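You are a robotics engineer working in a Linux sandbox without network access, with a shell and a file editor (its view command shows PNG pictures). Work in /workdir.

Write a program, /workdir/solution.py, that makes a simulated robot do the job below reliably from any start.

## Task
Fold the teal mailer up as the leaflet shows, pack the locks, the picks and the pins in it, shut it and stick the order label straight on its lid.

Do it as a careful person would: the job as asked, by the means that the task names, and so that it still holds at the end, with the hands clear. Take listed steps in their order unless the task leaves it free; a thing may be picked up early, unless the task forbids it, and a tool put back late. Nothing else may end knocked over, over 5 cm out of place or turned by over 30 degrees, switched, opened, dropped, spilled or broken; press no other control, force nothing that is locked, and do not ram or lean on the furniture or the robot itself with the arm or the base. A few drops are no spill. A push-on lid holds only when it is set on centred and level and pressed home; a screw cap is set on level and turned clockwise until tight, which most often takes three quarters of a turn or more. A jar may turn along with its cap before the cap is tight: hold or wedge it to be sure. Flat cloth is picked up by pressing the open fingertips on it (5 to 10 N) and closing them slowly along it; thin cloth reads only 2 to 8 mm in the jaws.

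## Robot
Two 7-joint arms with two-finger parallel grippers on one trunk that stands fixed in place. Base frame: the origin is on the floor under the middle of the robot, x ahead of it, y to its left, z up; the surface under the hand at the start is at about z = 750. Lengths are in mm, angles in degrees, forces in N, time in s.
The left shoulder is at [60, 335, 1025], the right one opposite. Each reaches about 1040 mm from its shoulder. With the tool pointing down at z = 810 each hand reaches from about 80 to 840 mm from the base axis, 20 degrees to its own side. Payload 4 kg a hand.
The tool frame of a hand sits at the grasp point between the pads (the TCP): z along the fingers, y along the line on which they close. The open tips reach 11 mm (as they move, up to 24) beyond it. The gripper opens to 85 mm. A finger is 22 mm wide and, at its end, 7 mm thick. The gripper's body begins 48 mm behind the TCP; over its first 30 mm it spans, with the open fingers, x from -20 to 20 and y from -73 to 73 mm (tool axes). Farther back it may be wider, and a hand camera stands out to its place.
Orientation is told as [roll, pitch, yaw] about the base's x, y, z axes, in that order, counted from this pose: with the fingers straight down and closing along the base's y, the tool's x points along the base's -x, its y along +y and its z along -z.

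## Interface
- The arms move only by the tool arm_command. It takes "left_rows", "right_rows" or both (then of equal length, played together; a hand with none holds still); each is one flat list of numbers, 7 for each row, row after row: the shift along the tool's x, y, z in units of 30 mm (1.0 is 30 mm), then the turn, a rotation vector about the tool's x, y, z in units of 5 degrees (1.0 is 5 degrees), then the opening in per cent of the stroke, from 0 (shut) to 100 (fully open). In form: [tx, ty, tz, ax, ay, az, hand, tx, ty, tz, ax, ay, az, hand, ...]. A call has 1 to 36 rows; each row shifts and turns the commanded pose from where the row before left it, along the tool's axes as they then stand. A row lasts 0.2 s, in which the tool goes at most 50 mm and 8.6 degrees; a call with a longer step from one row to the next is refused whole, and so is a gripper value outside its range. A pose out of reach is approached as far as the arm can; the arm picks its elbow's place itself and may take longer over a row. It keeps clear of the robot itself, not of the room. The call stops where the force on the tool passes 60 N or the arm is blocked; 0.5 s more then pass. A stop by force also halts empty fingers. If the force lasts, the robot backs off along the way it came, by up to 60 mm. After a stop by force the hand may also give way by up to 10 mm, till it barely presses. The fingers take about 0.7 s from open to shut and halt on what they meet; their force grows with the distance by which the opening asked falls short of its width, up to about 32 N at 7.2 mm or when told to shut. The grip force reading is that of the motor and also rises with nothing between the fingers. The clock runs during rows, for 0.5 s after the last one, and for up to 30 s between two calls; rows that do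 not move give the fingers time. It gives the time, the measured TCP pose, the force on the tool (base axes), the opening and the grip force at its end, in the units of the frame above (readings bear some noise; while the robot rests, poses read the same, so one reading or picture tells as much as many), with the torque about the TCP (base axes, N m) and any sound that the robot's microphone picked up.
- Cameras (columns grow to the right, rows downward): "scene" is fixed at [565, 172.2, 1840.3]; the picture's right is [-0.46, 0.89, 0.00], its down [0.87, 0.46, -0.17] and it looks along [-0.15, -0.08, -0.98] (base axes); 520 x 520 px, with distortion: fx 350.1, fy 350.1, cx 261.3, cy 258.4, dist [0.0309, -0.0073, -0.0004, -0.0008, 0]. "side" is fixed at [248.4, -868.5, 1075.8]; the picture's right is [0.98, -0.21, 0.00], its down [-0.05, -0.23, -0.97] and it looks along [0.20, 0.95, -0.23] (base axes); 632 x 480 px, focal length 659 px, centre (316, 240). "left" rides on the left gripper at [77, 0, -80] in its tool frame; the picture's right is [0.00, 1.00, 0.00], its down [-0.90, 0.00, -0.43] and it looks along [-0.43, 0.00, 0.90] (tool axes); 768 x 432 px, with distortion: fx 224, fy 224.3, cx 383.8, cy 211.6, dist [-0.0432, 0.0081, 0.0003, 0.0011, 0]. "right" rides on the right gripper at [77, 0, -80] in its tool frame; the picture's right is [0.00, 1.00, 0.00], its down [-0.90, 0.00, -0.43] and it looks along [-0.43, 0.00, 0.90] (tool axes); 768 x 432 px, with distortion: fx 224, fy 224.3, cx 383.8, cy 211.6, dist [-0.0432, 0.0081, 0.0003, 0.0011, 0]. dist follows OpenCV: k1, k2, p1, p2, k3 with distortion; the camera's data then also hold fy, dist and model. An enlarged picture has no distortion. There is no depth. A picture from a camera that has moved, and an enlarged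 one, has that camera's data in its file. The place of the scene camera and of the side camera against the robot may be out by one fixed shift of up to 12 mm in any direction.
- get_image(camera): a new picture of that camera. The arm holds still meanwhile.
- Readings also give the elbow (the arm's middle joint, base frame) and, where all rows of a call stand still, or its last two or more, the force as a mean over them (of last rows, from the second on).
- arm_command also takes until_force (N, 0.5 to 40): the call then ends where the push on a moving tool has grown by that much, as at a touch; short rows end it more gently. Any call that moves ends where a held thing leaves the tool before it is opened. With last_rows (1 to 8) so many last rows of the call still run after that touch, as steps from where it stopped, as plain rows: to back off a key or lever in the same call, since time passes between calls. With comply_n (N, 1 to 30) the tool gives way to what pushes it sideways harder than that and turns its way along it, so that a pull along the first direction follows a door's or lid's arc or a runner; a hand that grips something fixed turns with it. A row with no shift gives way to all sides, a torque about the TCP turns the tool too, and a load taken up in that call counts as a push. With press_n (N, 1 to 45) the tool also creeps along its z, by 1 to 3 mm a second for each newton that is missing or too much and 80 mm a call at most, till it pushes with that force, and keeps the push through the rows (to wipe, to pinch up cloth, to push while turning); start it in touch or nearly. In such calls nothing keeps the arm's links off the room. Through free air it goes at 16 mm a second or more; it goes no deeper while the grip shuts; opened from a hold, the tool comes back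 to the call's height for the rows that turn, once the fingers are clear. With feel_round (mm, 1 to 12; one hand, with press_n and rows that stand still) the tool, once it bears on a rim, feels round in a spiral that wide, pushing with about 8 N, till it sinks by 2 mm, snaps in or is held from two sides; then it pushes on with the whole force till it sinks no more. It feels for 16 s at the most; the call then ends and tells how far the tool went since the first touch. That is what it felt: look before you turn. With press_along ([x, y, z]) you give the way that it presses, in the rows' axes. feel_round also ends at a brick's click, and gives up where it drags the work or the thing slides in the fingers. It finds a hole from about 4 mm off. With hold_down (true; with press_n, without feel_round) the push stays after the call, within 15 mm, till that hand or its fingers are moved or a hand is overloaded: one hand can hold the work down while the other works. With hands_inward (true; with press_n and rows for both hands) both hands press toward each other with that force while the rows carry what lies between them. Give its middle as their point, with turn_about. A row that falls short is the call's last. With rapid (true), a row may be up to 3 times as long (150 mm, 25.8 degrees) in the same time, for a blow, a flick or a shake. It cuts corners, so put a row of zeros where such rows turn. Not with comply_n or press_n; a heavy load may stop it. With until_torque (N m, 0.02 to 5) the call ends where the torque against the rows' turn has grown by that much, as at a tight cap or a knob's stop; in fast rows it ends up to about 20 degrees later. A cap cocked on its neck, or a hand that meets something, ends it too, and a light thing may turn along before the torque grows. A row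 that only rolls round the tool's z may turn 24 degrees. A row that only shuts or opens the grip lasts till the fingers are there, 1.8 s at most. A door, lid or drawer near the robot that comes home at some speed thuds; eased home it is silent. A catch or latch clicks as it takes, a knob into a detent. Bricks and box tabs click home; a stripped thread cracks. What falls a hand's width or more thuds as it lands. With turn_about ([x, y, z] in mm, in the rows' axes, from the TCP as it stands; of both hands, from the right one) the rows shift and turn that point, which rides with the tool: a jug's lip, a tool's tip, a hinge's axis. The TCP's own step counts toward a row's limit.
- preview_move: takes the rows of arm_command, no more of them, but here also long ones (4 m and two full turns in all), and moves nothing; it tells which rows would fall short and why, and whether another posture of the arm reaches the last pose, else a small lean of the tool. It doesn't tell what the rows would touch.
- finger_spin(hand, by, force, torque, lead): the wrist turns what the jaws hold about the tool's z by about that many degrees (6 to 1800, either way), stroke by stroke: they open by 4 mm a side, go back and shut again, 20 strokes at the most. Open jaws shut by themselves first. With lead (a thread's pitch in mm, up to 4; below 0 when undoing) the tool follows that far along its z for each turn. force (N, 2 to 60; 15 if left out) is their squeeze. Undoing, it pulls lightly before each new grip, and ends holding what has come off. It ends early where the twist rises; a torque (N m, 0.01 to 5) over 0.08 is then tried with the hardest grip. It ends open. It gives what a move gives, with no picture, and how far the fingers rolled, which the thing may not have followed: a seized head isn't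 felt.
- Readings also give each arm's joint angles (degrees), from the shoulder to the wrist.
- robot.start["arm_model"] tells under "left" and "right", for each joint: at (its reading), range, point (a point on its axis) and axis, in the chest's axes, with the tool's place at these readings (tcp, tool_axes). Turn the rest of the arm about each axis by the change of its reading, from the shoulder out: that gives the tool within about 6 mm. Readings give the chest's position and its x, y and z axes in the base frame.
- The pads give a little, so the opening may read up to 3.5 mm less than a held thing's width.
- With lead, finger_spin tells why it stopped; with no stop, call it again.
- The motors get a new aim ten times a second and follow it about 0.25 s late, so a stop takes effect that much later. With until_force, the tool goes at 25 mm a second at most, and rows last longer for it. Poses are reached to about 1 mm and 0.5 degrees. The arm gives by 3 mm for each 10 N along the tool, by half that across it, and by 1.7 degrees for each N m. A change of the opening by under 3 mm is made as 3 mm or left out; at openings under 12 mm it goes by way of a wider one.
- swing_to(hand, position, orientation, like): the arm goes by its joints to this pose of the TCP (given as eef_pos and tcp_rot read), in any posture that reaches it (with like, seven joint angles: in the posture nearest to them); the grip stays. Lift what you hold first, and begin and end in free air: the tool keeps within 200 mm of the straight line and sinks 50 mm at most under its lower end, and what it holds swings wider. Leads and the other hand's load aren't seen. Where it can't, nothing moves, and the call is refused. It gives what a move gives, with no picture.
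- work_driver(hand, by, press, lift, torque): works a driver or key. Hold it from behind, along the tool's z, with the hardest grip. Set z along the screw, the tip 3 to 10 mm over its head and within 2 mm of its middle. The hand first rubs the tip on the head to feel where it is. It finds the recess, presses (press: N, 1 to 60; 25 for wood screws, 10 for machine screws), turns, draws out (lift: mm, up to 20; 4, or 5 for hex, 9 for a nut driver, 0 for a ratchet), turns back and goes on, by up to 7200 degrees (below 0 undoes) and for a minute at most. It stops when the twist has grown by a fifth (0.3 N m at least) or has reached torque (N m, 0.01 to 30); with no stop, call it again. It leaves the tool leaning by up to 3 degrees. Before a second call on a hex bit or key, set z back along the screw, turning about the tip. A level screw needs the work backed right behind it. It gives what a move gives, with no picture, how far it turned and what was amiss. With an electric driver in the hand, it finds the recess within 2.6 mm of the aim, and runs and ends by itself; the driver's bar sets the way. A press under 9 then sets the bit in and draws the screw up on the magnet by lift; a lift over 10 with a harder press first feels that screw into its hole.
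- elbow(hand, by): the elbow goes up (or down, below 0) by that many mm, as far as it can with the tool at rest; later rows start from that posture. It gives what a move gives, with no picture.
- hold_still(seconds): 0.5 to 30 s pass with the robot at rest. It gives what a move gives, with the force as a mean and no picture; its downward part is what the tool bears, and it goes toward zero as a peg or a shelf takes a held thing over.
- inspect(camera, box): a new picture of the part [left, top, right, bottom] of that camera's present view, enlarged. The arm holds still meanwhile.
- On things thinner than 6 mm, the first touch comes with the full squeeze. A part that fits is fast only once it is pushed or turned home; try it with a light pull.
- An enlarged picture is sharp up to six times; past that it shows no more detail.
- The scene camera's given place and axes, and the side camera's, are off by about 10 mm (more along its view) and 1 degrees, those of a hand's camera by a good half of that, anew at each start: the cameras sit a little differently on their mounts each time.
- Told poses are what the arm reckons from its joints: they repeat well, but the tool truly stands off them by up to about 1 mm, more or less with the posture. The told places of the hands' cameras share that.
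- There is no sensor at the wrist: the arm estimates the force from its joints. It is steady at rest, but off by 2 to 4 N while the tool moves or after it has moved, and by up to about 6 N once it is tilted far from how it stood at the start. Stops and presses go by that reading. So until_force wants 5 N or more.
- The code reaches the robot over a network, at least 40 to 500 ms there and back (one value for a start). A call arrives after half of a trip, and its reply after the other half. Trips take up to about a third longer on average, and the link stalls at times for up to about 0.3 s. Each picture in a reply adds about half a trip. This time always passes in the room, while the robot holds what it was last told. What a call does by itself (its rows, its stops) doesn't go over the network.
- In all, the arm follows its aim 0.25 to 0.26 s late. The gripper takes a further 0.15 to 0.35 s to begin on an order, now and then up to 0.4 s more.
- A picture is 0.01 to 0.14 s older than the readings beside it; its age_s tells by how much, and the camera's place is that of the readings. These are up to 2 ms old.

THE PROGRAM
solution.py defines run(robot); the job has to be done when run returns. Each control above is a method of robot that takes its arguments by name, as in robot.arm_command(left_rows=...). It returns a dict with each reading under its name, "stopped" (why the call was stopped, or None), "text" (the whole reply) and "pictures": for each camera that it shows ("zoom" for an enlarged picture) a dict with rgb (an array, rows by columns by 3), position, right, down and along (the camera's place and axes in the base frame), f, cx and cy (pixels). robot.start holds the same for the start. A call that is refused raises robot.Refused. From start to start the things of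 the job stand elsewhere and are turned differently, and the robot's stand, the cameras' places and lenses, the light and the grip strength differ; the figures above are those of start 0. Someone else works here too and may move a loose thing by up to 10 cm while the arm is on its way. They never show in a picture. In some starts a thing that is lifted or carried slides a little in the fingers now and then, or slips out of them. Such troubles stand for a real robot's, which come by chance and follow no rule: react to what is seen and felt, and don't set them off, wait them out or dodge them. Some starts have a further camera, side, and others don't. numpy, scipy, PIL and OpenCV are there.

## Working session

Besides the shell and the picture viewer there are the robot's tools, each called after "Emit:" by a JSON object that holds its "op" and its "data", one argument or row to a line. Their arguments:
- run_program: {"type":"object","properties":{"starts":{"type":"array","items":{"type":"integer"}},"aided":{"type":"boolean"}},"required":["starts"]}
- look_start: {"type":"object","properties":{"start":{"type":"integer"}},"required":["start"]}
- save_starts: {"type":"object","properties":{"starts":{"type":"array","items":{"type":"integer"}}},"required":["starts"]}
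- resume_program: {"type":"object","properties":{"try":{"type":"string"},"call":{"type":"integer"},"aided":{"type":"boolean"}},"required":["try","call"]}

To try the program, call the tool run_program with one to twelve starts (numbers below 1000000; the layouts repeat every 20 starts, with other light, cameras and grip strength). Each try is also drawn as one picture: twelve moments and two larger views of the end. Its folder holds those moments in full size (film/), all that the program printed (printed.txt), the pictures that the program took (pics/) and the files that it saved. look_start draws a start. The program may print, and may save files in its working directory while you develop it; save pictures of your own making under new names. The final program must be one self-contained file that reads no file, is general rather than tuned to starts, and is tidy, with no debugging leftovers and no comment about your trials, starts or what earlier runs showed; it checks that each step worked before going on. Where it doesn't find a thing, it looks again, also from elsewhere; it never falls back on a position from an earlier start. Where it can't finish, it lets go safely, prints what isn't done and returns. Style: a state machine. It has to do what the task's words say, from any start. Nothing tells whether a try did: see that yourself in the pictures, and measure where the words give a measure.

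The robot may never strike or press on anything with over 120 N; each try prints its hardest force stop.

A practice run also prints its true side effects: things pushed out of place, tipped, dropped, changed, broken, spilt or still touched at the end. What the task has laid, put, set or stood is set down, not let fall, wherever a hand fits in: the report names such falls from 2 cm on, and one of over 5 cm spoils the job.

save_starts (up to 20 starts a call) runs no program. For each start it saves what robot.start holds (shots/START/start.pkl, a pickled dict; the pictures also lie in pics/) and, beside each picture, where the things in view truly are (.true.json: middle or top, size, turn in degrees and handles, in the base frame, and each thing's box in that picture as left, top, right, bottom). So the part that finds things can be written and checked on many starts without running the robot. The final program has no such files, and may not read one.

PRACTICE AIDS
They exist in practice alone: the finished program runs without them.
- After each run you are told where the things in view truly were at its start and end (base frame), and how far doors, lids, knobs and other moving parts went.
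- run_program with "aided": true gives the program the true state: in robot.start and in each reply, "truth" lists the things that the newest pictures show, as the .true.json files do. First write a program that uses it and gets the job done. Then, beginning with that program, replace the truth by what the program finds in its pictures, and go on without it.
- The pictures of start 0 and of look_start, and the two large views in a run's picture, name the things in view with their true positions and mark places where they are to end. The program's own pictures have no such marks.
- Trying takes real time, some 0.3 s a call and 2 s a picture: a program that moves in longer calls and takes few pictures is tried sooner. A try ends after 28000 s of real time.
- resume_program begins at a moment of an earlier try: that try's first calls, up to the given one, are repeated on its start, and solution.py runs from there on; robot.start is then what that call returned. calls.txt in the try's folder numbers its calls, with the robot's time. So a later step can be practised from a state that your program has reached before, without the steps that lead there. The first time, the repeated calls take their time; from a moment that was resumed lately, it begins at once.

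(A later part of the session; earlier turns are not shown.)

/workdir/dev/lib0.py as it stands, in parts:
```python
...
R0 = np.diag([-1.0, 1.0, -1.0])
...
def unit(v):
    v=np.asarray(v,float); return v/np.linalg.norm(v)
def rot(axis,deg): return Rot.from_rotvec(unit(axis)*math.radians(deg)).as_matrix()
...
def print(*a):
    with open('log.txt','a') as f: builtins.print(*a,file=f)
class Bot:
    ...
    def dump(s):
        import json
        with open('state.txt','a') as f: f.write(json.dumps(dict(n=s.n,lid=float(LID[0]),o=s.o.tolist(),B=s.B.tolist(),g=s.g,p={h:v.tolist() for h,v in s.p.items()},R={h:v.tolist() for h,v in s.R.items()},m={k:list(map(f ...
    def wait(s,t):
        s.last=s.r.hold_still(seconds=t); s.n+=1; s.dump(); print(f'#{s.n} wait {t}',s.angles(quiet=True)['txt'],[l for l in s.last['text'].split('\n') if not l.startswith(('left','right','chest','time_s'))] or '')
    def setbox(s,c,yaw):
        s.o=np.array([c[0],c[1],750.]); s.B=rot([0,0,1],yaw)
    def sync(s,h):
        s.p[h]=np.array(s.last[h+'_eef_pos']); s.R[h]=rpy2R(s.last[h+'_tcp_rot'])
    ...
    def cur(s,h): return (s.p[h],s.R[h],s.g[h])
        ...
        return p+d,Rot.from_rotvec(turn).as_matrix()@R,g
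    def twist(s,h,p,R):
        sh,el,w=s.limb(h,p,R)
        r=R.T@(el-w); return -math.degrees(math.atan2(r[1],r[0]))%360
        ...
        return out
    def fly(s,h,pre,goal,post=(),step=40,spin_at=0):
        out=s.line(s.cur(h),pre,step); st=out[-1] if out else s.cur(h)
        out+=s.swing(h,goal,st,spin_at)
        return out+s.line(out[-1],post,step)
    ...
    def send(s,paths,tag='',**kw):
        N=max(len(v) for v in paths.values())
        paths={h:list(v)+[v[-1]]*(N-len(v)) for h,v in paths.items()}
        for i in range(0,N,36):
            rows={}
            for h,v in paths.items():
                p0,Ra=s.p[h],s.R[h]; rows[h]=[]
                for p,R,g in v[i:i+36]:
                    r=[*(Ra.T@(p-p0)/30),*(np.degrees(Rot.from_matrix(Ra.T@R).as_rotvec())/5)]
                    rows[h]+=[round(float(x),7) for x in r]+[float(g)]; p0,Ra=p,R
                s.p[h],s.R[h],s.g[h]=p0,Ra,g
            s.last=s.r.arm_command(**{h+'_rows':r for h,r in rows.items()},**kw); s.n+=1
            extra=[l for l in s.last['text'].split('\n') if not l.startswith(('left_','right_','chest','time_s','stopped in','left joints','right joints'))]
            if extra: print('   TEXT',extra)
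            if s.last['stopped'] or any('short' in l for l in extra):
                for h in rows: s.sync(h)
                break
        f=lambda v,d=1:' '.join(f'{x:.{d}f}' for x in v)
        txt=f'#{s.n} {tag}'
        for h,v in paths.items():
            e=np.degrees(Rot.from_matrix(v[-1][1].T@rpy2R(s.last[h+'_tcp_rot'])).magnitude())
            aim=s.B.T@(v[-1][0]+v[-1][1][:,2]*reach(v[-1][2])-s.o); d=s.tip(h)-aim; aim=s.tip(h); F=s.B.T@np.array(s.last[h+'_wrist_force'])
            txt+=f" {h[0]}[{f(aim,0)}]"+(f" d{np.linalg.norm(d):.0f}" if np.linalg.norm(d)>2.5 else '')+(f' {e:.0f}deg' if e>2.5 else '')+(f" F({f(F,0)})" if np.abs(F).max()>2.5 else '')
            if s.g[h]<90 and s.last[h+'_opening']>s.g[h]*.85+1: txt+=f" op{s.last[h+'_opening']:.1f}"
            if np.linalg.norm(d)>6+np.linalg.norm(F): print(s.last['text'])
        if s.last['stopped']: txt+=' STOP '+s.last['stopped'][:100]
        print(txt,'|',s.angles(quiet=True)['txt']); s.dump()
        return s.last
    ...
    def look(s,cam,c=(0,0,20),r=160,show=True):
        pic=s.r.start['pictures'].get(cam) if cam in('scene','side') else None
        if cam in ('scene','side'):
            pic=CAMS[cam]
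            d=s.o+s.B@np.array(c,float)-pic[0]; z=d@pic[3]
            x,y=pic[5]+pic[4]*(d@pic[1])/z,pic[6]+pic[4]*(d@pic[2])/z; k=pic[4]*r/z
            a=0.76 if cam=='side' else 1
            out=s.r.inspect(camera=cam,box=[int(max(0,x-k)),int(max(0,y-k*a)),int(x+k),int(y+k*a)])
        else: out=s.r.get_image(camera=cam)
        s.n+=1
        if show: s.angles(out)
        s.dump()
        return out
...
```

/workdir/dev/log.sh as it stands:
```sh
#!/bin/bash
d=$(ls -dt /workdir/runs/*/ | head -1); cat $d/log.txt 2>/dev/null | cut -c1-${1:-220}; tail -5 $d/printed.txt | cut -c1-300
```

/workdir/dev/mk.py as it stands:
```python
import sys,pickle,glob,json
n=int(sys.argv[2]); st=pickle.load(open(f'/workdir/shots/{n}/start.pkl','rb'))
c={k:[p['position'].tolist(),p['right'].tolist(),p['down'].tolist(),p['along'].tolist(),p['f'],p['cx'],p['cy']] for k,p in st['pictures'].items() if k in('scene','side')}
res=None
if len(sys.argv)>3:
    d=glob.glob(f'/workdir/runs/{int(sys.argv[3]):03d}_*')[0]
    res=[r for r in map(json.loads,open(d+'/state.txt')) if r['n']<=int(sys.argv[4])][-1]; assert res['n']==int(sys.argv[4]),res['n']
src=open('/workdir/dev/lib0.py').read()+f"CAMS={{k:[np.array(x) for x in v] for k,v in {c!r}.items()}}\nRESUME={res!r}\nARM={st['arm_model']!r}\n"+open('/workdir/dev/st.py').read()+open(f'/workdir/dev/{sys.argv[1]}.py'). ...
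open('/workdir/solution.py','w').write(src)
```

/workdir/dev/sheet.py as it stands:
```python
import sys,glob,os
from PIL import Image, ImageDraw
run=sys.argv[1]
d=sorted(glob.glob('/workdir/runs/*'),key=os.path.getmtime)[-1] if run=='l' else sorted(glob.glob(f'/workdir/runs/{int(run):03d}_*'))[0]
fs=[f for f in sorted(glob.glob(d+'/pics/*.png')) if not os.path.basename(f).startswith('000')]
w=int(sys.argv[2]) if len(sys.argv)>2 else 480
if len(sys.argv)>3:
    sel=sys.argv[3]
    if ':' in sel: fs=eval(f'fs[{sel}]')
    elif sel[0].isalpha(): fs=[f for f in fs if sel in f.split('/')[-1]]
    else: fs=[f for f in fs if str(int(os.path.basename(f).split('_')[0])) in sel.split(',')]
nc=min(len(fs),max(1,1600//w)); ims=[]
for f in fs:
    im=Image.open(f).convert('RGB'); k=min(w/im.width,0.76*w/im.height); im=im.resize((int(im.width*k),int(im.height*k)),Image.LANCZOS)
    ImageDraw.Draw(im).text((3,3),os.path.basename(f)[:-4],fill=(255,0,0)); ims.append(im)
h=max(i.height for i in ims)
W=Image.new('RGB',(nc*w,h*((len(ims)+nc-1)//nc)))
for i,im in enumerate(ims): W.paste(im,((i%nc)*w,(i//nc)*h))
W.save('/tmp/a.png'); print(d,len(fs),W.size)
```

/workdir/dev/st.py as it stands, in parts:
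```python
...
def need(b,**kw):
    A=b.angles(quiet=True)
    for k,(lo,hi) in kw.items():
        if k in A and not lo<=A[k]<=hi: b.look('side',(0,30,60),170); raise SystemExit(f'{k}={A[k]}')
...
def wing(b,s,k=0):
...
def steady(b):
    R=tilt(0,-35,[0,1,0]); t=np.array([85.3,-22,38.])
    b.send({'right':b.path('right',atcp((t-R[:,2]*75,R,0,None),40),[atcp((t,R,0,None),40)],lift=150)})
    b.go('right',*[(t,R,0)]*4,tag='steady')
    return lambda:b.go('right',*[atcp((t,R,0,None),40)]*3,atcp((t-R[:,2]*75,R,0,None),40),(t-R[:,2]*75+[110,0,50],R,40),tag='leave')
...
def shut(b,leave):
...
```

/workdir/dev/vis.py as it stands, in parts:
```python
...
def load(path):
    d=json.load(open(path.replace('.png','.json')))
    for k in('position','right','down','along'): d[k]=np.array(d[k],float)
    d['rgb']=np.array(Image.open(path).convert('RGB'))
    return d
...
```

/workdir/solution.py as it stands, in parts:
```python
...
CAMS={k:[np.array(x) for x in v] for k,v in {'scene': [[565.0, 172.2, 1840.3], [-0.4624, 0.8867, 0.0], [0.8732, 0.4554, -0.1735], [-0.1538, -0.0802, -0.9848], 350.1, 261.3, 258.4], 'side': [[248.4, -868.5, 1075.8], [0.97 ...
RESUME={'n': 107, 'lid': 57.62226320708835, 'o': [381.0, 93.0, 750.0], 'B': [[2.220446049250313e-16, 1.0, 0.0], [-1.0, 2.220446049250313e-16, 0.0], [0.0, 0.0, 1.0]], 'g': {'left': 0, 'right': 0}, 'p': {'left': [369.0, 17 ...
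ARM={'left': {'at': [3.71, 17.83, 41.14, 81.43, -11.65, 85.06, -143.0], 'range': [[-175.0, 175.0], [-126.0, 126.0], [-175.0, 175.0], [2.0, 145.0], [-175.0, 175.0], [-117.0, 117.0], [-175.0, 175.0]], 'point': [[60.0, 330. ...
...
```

```bash
cd /workdir; python3 - <<'EOF'
s=open('dev/lib0.py').read()
a=s.index("    def twist(s"); b=s.index("    def fly(s")
s=s[:a]+'''    def split(s,h,p,R):
        z=R[:,2]; ax=np.cross(-Z,z); an=math.atan2(np.linalg.norm(ax),-z[2]); rv=unit(ax)*an if an>1e-6 else np.zeros(3)
        x=Rot.from_rotvec(-rv).apply(R[:,0]); az=math.degrees(math.atan2(p[1]-(335 if h=='left' else -335),p[0]-60))
        return rv,(math.degrees(math.atan2(x[1],x[0]))-az+180)%360-180+az
    def swing(s,h,goal,start=None,spin_at=0):
        p0,Ra,g0=start or s.cur(h); p1,Rb,g=goal
        (ra,a),(rb,b)=s.split(h,p0,Ra),s.split(h,p1,Rb)
        n=max(1,math.ceil(np.linalg.norm(p1-p0)/45),math.ceil((np.degrees(np.linalg.norm(rb-ra))+abs(b-a))/8.4))
        return [(p0+(p1-p0)*t,Rot.from_rotvec(ra+(rb-ra)*t).as_matrix()@rot(Z,a+(b-a)*t+180)@R0,g) for t in np.arange(1,n+1)/n]
'''+s[b:]
s=s.replace("if np.linalg.norm(d)>6+np.linalg.norm(F): print(s.last['text'])","bad=bad or np.linalg.norm(d)>12+np.linalg.norm(F)")
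s=s.replace("        txt=f'#{s.n} {tag}'\n","        txt=f'#{s.n} {tag}'; bad=False\n")
s=s.replace("s.dump()\n        return s.last\n    def play","s.dump()\n        if bad: print(s.last['text']); raise SystemExit('off path')\n        return s.last\n    def play")
open('dev/lib0.py','w').write(s)
import pickle
for n in range(20):
    st=pickle.load(open(f'shots/{n}/start.pkl','rb'))
    print(n,[round(x) for x in st['left_eef_pos']],[round(x) for x in st['left_joint angles'][4:]],[round(x) for x in st['right_eef_pos']],[round(x) for x in st['right_joint angles'][4:]],st['left_tcp_rot'][2],st['right_tcp_rot'][2],'side' in st['pictures'])
EOF
cat > dev/e7.py <<'EOF'
def run(robot):
    b=Bot(robot)
    leave=steady(b)
    wing(b,-1); need(b,Llid_wing=(75,110))
    shut(b,leave)
EOF
python3 dev/mk.py e7 0 43 135
```

```text
0 [447, 512, 1086] [-12, 85, -143] [375, 30, 1094] [-1, 88, 132] 0.0 0.0 True
1 [500, 213, 1009] [18, 74, 149] [508, -194, 989] [26, 74, 141] 0.0 0.0 True
2 [481, 253, 1004] [9, 70, 161] [433, -155, 1063] [13, 80, 142] 0.0 0.1 True
3 [453, 300, 1081] [28, 88, 148] [513, -180, 989] [23, 74, 142] 0.0 -0.1 True
4 [507, 368, 1013] [-14, 74, -162] [451, -90, 1078] [8, 85, 141] 0.0 0.0 True
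5 [400, 483, 1094] [-3, 83, -152] [376, -28, 1067] [2, 81, 135] -0.1 0.0 True
6 [422, 183, 1080] [5, 81, 153] [526, -136, 1014] [20, 80, 142] 0.0 -0.1 True
7 [466, 279, 1093] [43, 101, 131] [443, -123, 1091] [10, 86, 143] -0.1 -0.1 True
8 [461, 425, 1075] [-8, 82, -158] [376, 14, 1022] [0, 75, 133] 0.0 0.0 True
9 [423, 463, 1067] [-4, 79, -155] [376, -5, 1053] [0, 80, 134] 0.0 0.0 True
10 [423, 342, 1094] [40, 100, 136] [375, -23, 1095] [0, 86, 135] 0.0 0.0 True
11 [493, 314, 1039] [38, 88, 142] [454, -69, 1088] [6, 87, 142] -0.1 0.0 True
12 [489, 376, 1076] [-9, 83, -165] [374, -24, 1071] [1, 82, 135] -0.1 -0.2 True
13 [444, 313, 1055] [30, 84, 146] [458, -34, 988] [6, 72, 139] 0.0 0.0 True
14 [477, 418, 1001] [-23, 73, -145] [375, -20, 998] [1, 69, 135] 0.0 -0.1 True
15 [480, 398, 1066] [-23, 85, -147] [529, -125, 997] [22, 78, 140] -0.1 0.0 True
16 [519, 162, 992] [21, 74, 142] [456, -296, 1079] [32, 90, 143] 0.0 -0.1 True
17 [450, 304, 1041] [8, 75, 168] [452, -85, 1096] [9, 88, 141] -0.1 0.0 True
18 [512, 182, 1031] [20, 80, 145] [513, -181, 987] [23, 74, 142] 0.0 -0.1 True
19 [467, 590, 1016] [-12, 76, -137] [376, 20, 991] [0, 70, 132] 0.0 -0.1 True
```

Emit:
{"op": "resume_program", "data": {
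  "try": "043_start0",
  "call": 135,
  "aided": true
}}

```text
start 0: the program ran to its end; ended at 440 s after 26 calls; force stops 0; side effects: none; picture: runs/044_start0/film.png
truly, at the start (base frame, mm): teal mailer middle [387.0, 94.0, 751.0], turned -90.0 degrees; locks middle [470.0, 456.0, 767.0], turned -99.0 degrees; teal mailer inside top [391.0, 94.0, 753.0], turned -90.0 degrees; picks middle [333.0, 484.0, 767.0], turned -97.0 degrees; pins middle [401.0, 470.0, 767.0], turned -106.0 degrees; order label middle [396.0, -253.0, 825.0], turned -89.0 degrees; goods board middle [401.0, 470.0, 754.0], turned -102.0 degrees; teal mailer right outer wall middle [387.0, -22.0, 751.0], turned to -0.0 degrees (shut 90.0, open 0.0); parcel middle [592.0, 620.0, 785.0], turned -90.0 degrees; teal mailer right front ear middle [310.0, -13.0, 751.0], turned to -0.0 degrees (shut 90.0, open 0.0); teal mailer right wall top middle [387.0, -53.0, 751.0], turned to -0.0 degrees (shut 90.0, open 0.0); teal mailer front wall middle [308.0, 94.0, 751.0], turned to 0.0 degrees (shut 90.0, open 0.0); teal mailer right back ear middle [465.0, -13.0, 751.0], turned to 0.0 degrees (shut 90.0, open 0.0); teal mailer back wall middle [466.0, 94.0, 751.0], turned to -0.0 degrees (shut 90.0, open 0.0); teal mailer right inner wall middle [387.0, -83.0, 751.0], turned to -0.0 degrees (shut 90.0, open 0.0); label cassette middle [620.0, 420.0, 774.0], turned -90.0 degrees
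truly, at the end (base frame, mm): teal mailer middle [375.0, 97.0, 752.0], turned -90.0 degrees; locks middle [375.0, 142.0, 761.0], turned -179.0 degrees; teal mailer inside top [379.0, 97.0, 753.0], turned -90.0 degrees; picks middle [373.0, 43.0, 761.0], turned -180.0 degrees; pins middle [374.0, 94.0, 761.0], turned -179.0 degrees; order label middle [396.0, -253.0, 825.0], turned -89.0 degrees; teal mailer tuck flap middle [329.0, 97.0, 815.0], turned to 102.8 degrees (shut 90.0, open 0.0); teal mailer lid middle [378.0, 97.0, 823.0], turned to 69.9 degrees (shut 90.0, open 0.0); teal mailer front wall middle [323.0, 97.0, 779.0], turned to 89.3 degrees (shut 90.0, open 0.0); teal mailer left lid wing middle [381.0, 192.0, 831.0], turned to -25.7 degrees (shut 90.0, open 0.0); teal mailer left wall top middle [376.0, 182.0, 806.0], turned to 94.9 degrees (shut 90.0, open 0.0); teal mailer right lid wing middle [371.0, 20.0, 804.0], turned to 88.3 degrees (shut 90.0, open 0.0); teal mailer left front ear middle [346.0, 182.0, 778.0], turned to 89.4 degrees (shut 90.0, open 0.0); teal mailer right wall top middle [375.0, 12.0, 807.0], turned to 86.7 degrees (shut 90.0, open 0.0); teal mailer left inner wall middle [376.0, 178.0, 779.0], turned to 84.3 degrees (shut 90.0, open 0.0); teal mailer left outer wall middle [376.0, 186.0, 779.0], turned to 89.5 degrees (shut 90.0, open 0.0)
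truly, parts that move: teal mailer right outer wall turns from 90 (shut) to 0 (open) degrees: -0 at the start, -0 to 89.8 on the way, 89.6 at the end; teal mailer right front ear turns from 90 (shut) to 0 (open) degrees: -0 at the start, -0 to 89.5 on the way, 89.4 at the end; teal mailer right wall top turns from 90 (shut) to 0 (open) degrees: -0 at the start, -0 to 89.4 on the way, 86.7 at the end; teal mailer front wall turns from 90 (shut) to 0 (open) degrees: 0 at the start, 0 to 89.5 on the way, 89.3 at the end; teal mailer right back ear turns from 90 (shut) to 0 (open) degrees: 0 at the start, 0 to 89.5 on the way, 89.5 at the end; teal mailer back wall turns from 90 (shut) to 0 (open) degrees: -0 at the start, -0 to 91 on the way, 90.7 at the end; teal mailer right inner wall turns from 90 (shut) to 0 (open) degrees: -0 at the start, -0 to 92.6 on the way, 92.6 at the end; teal mailer left wall top turns from 90 (shut) to 0 (open) degrees: 91.9 at the start, 91.9 to 95.1 on the way, 94.9 at the end
```

```bash
cd /workdir; dev/log.sh | grep -v -e reach -e grip -e ^left_ -e ^right_ -e ^chest; python3 dev/sheet.py l 400
```

```text
#136  r[84 -22 39] | Lwall_top=92 Rback_ear=89 Rfront_ear=89 Rinner=91 Rlid_wing=87 Router=90 Rwall_top=88 box(-3,2,2) -0deg tilt 1 lid=-1 tuck_flap=81
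#137 steady r[83 -22 38] F(-4 -1 -0) op9.5 | Rinner=92 box(-2,2,2) -0deg tilt 1
#138 let l[-123 52 167] | Rback_ear=90 back=91 box(-1,2,2) -0deg front=89
#139  l[-111 97 111] | Lback_ear=89 front=90
#140 push l[-104 30 109] F(1 4 1) | Lback_ear=90 Llid_wing=10 Rfront_ear=90 box(-1,1,2) 1deg
#141 push l[-70 24 104] F(-1 2 4) | Llid_wing=2 box(0,0,2) 1deg
#142 back l[-119 50 113] | Llid_wing=9 box(-1,0,2) 1deg
#143 die l[-53 46 102] F(0 3 4) | Llid_wing=5 box(-1,1,2) -0deg lid=33
#144 wait 2.5 Rfront_ear=89 
#145 off l[-213 72 142] | lid=7 tuck_flap=80
#146  l[-15 44 129] F(2 1 3) | Llid_wing=1 Rinner=93 box(-1,2,2) -0deg lid=13 tuck_flap=118
#147 65 l[-15 -21 125] | box(-1,1,2) -0deg lid=23 tuck_flap=81
#148 leave r[195 -64 150] | Lfront_ear=89 Linner=87 Rwall_top=87 box(-1,-1,1) -0deg lid=22
#149 35 l[-15 -51 101] F(2 3 2) | Llid_wing=-1 Louter=90 Rlid_wing=88 box(-1,-3,1) -0deg lid=51
#150 tuck l[-15 -22 96] F(2 -0 3) | Llid_wing=-2 box(-1,-1,1) -0deg lid=52 tuck_flap=117
#152 in l[-15 -31 74] F(2 3 4) op39.2 | Linner=84 Llid_wing=-8 Lwall_top=95 box(-1,3,2) -0deg lid=66 tuck_flap=104
#153    Llid_wing=-10 box(0,2,2) -0deg lid=68 tuck_flap=110
#154 0 l[-15 -52 46] F(2 1 6) op65.2 | Llid_wing=-23 Louter=89 Rlid_wing=89 box(-2,-3,1) -0deg front=89 lid=86 tuck_flap=93
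#156  l[-16 -53 42] d4 F(1 1 14) op66.4 | Llid_wing=-25 lid=89 tuck_flap=91
#157  l[-16 -54 38] d7 F(2 -1 17) op66.8 | Llid_wing=-54 box(-2,-4,1) -0deg lid=91 tuck_flap=88
#158    Llid_wing=-56 lid=92
#159  l[-16 -62 119] | Llid_wing=-26 Louter=90 Rlid_wing=88 box(-4,-6,2) -0deg lid=70 tuck_flap=103
#160 wait 3  
/workdir/runs/044_start0 5 (1600, 606)
```

View /tmp/a.png

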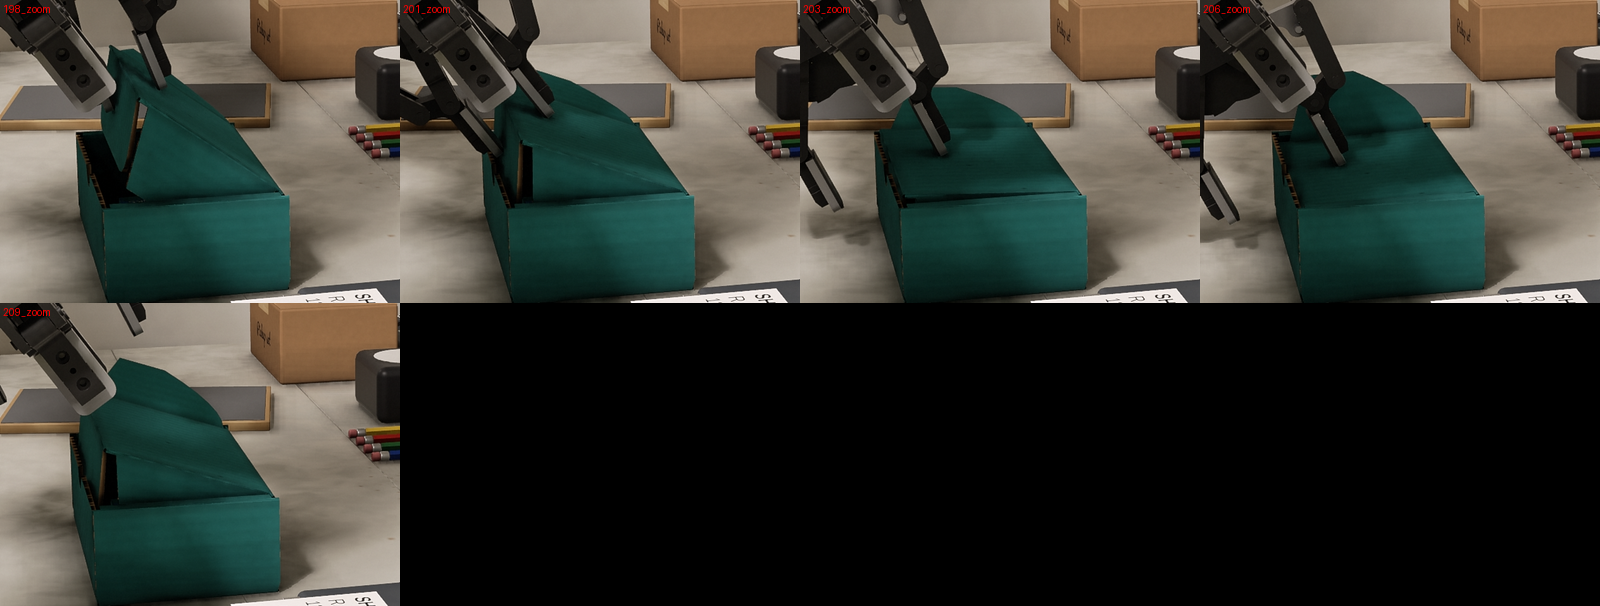

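```bash
cd /workdir; ls; wc -l dev/*.py; cat dev/lib0.py
```

```text
__pycache__
dev
pics
runs
shots
solution.py
start0
   22 dev/e1.py
   28 dev/e2.py
   27 dev/e3.py
   13 dev/e4.py
    7 dev/e5.py
   10 dev/e6.py
    5 dev/e7.py
   24 dev/fitk.py
   13 dev/jl.py
  186 dev/lib0.py
    9 dev/mk.py
   19 dev/sheet.py
  185 dev/st.py
   83 dev/st_old.py
   18 dev/vis.py
  649 total
import numpy as np, cv2, math
from scipy.spatial.transform import Rotation as Rot
R0 = np.diag([-1.0, 1.0, -1.0])
HANDS=('left','right')
np.set_printoptions(precision=1,suppress=True,linewidth=200)
def rpy2R(rpy): return Rot.from_euler('xyz', rpy, degrees=True).as_matrix() @ R0
def R2rpy(R): return Rot.from_matrix(R @ R0.T).as_euler('xyz', degrees=True)
def unit(v):
    v=np.asarray(v,float); return v/np.linalg.norm(v)
def rot(axis,deg): return Rot.from_rotvec(unit(axis)*math.radians(deg)).as_matrix()
def sind(a): return math.sin(math.radians(a))
def cosd(a): return math.cos(math.radians(a))
def frame(z, x):
    z=unit(z); x=np.asarray(x,float); x=unit(x-z*(x@z)); return np.column_stack([x,np.cross(z,x),z])
def reach(g):
    y=37-42.5*(1-g/100); return 11+math.sqrt(57.5**2-y*y)-44
import builtins
_LOG=[]
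def print(*a):
    with open('log.txt','a') as f: builtins.print(*a,file=f)
class Bot:
    def __init__(s, robot):
        s.r=robot; s.last=robot.start
        s.p={};s.R={}
        for h in HANDS: s.sync(h)
        s.g={h:float(np.clip(s.last[h+'_opening']/0.85,0,100)) for h in HANDS}
        for h in HANDS:
            if s.g[h]<3: s.g[h]=0
        s.o=np.zeros(3); s.B=np.eye(3); s.n=0; s.seen={}
        if RESUME:
            s.n=RESUME['n']; LID[0]=RESUME.get('lid',58); s.o=np.array(RESUME['o']); s.B=np.array(RESUME['B']); s.g=RESUME['g']
            s.p={h:np.array(v) for h,v in RESUME['p'].items()}; s.R={h:np.array(v) for h,v in RESUME['R'].items()}
    def dump(s):
        import json
        with open('state.txt','a') as f: f.write(json.dumps(dict(n=s.n,lid=float(LID[0]),o=s.o.tolist(),B=s.B.tolist(),g=s.g,p={h:v.tolist() for h,v in s.p.items()},R={h:v.tolist() for h,v in s.R.items()},m={k:list(map(float,s.last[k])) for k in s.last if k.endswith(('eef_pos','tcp_rot','joint angles','wrist_force','wrist_torque'))}))+'\n')
    def wait(s,t):
        s.last=s.r.hold_still(seconds=t); s.n+=1; s.dump(); print(f'#{s.n} wait {t}',s.angles(quiet=True)['txt'],[l for l in s.last['text'].split('\n') if not l.startswith(('left','right','chest','time_s'))] or '')
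    def setbox(s,c,yaw):
        s.o=np.array([c[0],c[1],750.]); s.B=rot([0,0,1],yaw)
    def sync(s,h):
        s.p[h]=np.array(s.last[h+'_eef_pos']); s.R[h]=rpy2R(s.last[h+'_tcp_rot'])
    def W(s,tip,R,g):
        R=s.B@R
        return (s.o+s.B@np.array(tip,float)-R[:,2]*reach(g),R,g)
    def tip(s,h,meas=True):
        if meas:
            R=rpy2R(s.last[h+'_tcp_rot']); p=np.array(s.last[h+'_eef_pos'])
        else: R,p=s.R[h],s.p[h]
        return s.B.T@(p+R[:,2]*reach(s.g[h])-s.o)
    def line(s,start,wps,step=40,ang=8):
        out=[]; p0,Ra,_=start
        for p,R,g in wps:
            rv=Rot.from_matrix(Ra.T@R).as_rotvec(); roll=np.linalg.norm(p-p0)<1e-6 and np.linalg.norm(rv[:2])<1e-6
            n=max(1,math.ceil(np.linalg.norm(p-p0)/step-1e-6),math.ceil(np.degrees(np.linalg.norm(rv))/(23 if roll and ang>=8 else ang)-1e-6))
            out+=[(p0+(p-p0)*i/n,Ra@Rot.from_rotvec(rv*i/n).as_matrix(),g) for i in range(1,n+1)]
            p0,Ra=p,R
        return out
    def cur(s,h): return (s.p[h],s.R[h],s.g[h])
    def limb(s,h,p,R):
        sh=np.array([60,335 if h=='left' else -335,1025.]); w=p-310*R[:,2]; d=np.linalg.norm(w-sh); e=(w-sh)/d; d=min(max(d,150),730)
        a=(421**2-314**2+d*d)/(2*d)
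        return sh,sh+e*a+unit(Z-e*e[2])*math.sqrt(max(421**2-a*a,1)),w
    def P(s,h,tip,R,g=0,push=None):
        p,R,g=s.W(tip,R,g)
        if push is None: return p,R,g
        F=s.B@np.array(push,float); sh,el,w=s.limb(h,p,R); z=R[:,2]; t=p+z*reach(g)
        n=unit(np.cross(el-sh,w-el)); m=unit(np.cross(w-el,z)+1e-6*n)
        d=0.3*z*(z@F)+0.15*(F-z*(z@F)); turn=np.zeros(3)
        for at,ax,k in ((sh,Z,1030),(sh,n,1030),(sh,unit(el-sh),1030),(el,n,1030),(w,unit(w-el),700),(w,m,700)):
            a=ax*(ax@np.cross(t-at,F))/1000/k; turn+=a; d+=np.cross(a,p-at)
        return p+d,Rot.from_rotvec(turn).as_matrix()@R,g
    def split(s,h,p,R):
        z=R[:,2]; ax=np.cross(-Z,z); an=math.atan2(np.linalg.norm(ax),-z[2]); rv=unit(ax)*an if an>1e-6 else np.zeros(3)
        x=Rot.from_rotvec(-rv).apply(R[:,0]); az=math.degrees(math.atan2(p[1]-(335 if h=='left' else -335),p[0]-60))
        return rv,(math.degrees(math.atan2(x[1],x[0]))-az+180)%360-180+az
    def swing(s,h,goal,start=None,spin_at=0):
        p0,Ra,g0=start or s.cur(h); p1,Rb,g=goal
        (ra,a),(rb,b)=s.split(h,p0,Ra),s.split(h,p1,Rb)
        n=max(1,math.ceil(np.linalg.norm(p1-p0)/45),math.ceil((np.degrees(np.linalg.norm(rb-ra))+abs(b-a))/8.4))
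        return [(p0+(p1-p0)*t,Rot.from_rotvec(ra+(rb-ra)*t).as_matrix()@rot(Z,a+(b-a)*t+180)@R0,g) for t in np.arange(1,n+1)/n]
    def fly(s,h,pre,goal,post=(),step=40,spin_at=0):
        out=s.line(s.cur(h),pre,step); st=out[-1] if out else s.cur(h)
        out+=s.swing(h,goal,st,spin_at)
        return out+s.line(out[-1],post,step)
    def up(s,h,z,g=None):
        p,R,g0=s.cur(h); tipz=p[2]+R[2,2]*reach(g0)
        return (p+Z*max(0,750+z-tipz),R,g0 if g is None else g)
    def send(s,paths,tag='',**kw):
        N=max(len(v) for v in paths.values())
        paths={h:list(v)+[v[-1]]*(N-len(v)) for h,v in paths.items()}
        for i in range(0,N,36):
            rows={}
            for h,v in paths.items():
                p0,Ra=s.p[h],s.R[h]; rows[h]=[]
                for p,R,g in v[i:i+36]:
                    r=[*(Ra.T@(p-p0)/30),*(np.degrees(Rot.from_matrix(Ra.T@R).as_rotvec())/5)]
                    rows[h]+=[round(float(x),7) for x in r]+[float(g)]; p0,Ra=p,R
                s.p[h],s.R[h],s.g[h]=p0,Ra,g
            s.last=s.r.arm_command(**{h+'_rows':r for h,r in rows.items()},**kw); s.n+=1
            extra=[l for l in s.last['text'].split('\n') if not l.startswith(('left_','right_','chest','time_s','stopped in','left joints','right joints'))]
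            if extra: print('   TEXT',extra)
            if s.last['stopped'] or any('short' in l for l in extra):
                for h in rows: s.sync(h)
                break
        f=lambda v,d=1:' '.join(f'{x:.{d}f}' for x in v)
        txt=f'#{s.n} {tag}'; bad=False
        for h,v in paths.items():
            e=np.degrees(Rot.from_matrix(v[-1][1].T@rpy2R(s.last[h+'_tcp_rot'])).magnitude())
            aim=s.B.T@(v[-1][0]+v[-1][1][:,2]*reach(v[-1][2])-s.o); d=s.tip(h)-aim; aim=s.tip(h); F=s.B.T@np.array(s.last[h+'_wrist_force'])
            txt+=f" {h[0]}[{f(aim,0)}]"+(f" d{np.linalg.norm(d):.0f}" if np.linalg.norm(d)>2.5 else '')+(f' {e:.0f}deg' if e>2.5 else '')+(f" F({f(F,0)})" if np.abs(F).max()>2.5 else '')
            if s.g[h]<90 and s.last[h+'_opening']>s.g[h]*.85+1: txt+=f" op{s.last[h+'_opening']:.1f}"
            bad=bad or np.linalg.norm(d)>12+np.linalg.norm(F)
        if s.last['stopped']: txt+=' STOP '+s.last['stopped'][:100]
        print(txt,'|',s.angles(quiet=True)['txt']); s.dump()
        if bad: print(s.last['text']); raise SystemExit('off path')
        return s.last
    def play(s,paths,step=40,ang=8,tag='',**kw):
        out={h:[] for h in paths}; cur={h:s.cur(h) for h in paths}
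        for k in range(max(len(v) for v in paths.values())):
            goal={h:v[min(k,len(v)-1)] for h,v in paths.items()}
            n=max(len(s.line(cur[h],[goal[h]],step,min(ang,7.99))) for h in paths)
            for h in paths:
                p0,Ra,_=cur[h]; p,R,g=goal[h]; rv=Rot.from_matrix(Ra.T@R).as_rotvec()
                out[h]+=[(p0+(p-p0)*i/n,Ra@Rot.from_rotvec(rv*i/n).as_matrix(),g) for i in range(1,n+1)]
            cur=goal
        return s.send(out,tag,**kw)
    def go(s,h,*wps,**kw): return s.play({h:[s.P(h,*w) for w in wps]},**kw)
    def two(s,paths,**kw): return s.play({h:[s.P(h,*w) for w in v] for h,v in paths.items()},**kw)
    def path(s,h,over=None,to=(),slow=(),lift=None,spin_at=0):
        out=s.line(s.cur(h),[s.up(h,lift)]) if lift else []
        last=lambda:out[-1] if out else s.cur(h)
        if over is not None: out+=s.swing(h,s.P(h,*over),last(),spin_at)
        out+=s.line(last(),[s.P(h,*w) for w in to])
        return out+s.line(last(),[s.P(h,*w) for w in slow],7)
    def all(s):
        s.look('scene',(0,20,30),190)
    def look(s,cam,c=(0,0,20),r=160,show=True):
        pic=s.r.start['pictures'].get(cam) if cam in('scene','side') else None
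        if cam in ('scene','side'):
            pic=CAMS[cam]
            d=s.o+s.B@np.array(c,float)-pic[0]; z=d@pic[3]
            x,y=pic[5]+pic[4]*(d@pic[1])/z,pic[6]+pic[4]*(d@pic[2])/z; k=pic[4]*r/z
            a=0.76 if cam=='side' else 1
            out=s.r.inspect(camera=cam,box=[int(max(0,x-k)),int(max(0,y-k*a)),int(x+k),int(y+k*a)])
        else: out=s.r.get_image(camera=cam)
        s.n+=1
        if show: s.angles(out)
        s.dump()
        return out
    def angles(s,out=None,quiet=False):
        out=out or s.last; t=out.get('truth') or []
        txt=[]; A={short(x['name']):x.get('now',x) for x in t}
        for k,x in A.items():
            if k=='teal_mailer':
                c=s.B.T@(np.array(x['centre'])-s.o); yaw=x['yaw']-np.degrees(np.arctan2(s.B[1,0],s.B[0,0]))
                st=f"box({c[0]:.0f},{c[1]:.0f},{c[2]:.0f}) {yaw:.0f}deg"+(f" tilt {x['tilt']}" if x['tilt'] else '')
            elif not isinstance(x,dict): st=f'{x:.0f}'.replace('-0','0')
            else: continue
            if s.seen.get(k,'0')!=st: txt.append(st if k=='teal_mailer' else f'{k}={st}')
            s.seen[k]=st
        A['txt']=' '.join(sorted(txt))
        if not quiet and txt: print(f'#{s.n}   ',A['txt'])
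        return A
def short(n):
    return n.replace('teal mailer ','').replace('right ','R').replace('left ','L').replace(' wall','').replace(' ','_')
Z=np.array([0,0,1.])
def lean(d,t,cam):
    d=unit(d); return frame(-d*sind(t)-Z*cosd(t),cam)
def relocate(b):
    A=b.angles(quiet=True)['teal_mailer']; b.setbox(A['centre'],A['yaw'])

def tilt(du,dv,cam):
    # hand leans by du degrees toward +u and dv degrees toward +v
    t=math.hypot(du,dv)
    return lean([du,dv,0] if t>1e-9 else [1,0,0],t,cam)
def press_z(R):
    c=abs(R[2,2]); return 2.6+11*abs(R[2,0])+7*abs(R[2,1])
def HAND(s): return 'right' if s>0 else 'left'
def pw(t,keys):
    keys=np.array(keys,float); return np.array([np.interp(t,keys[:,0],keys[:,k]) for k in range(1,keys.shape[1])])

def kinematics(m,q):
    R=np.eye(3); t=np.zeros(3); P=[];A=[]
    for p,a,d in zip(m['point'],m['axis'],np.array(q)-m['at']):
        p=R@p+t; a=R@unit(a); P.append(p);A.append(a); Q=rot(a,d); R=Q@R; t=Q@(t-p)+p
    return np.array(P)+[0,0,1025],np.array(A),R@m['tcp']+t+[0,0,1025],R@np.array(m['tool_axes']).T
```

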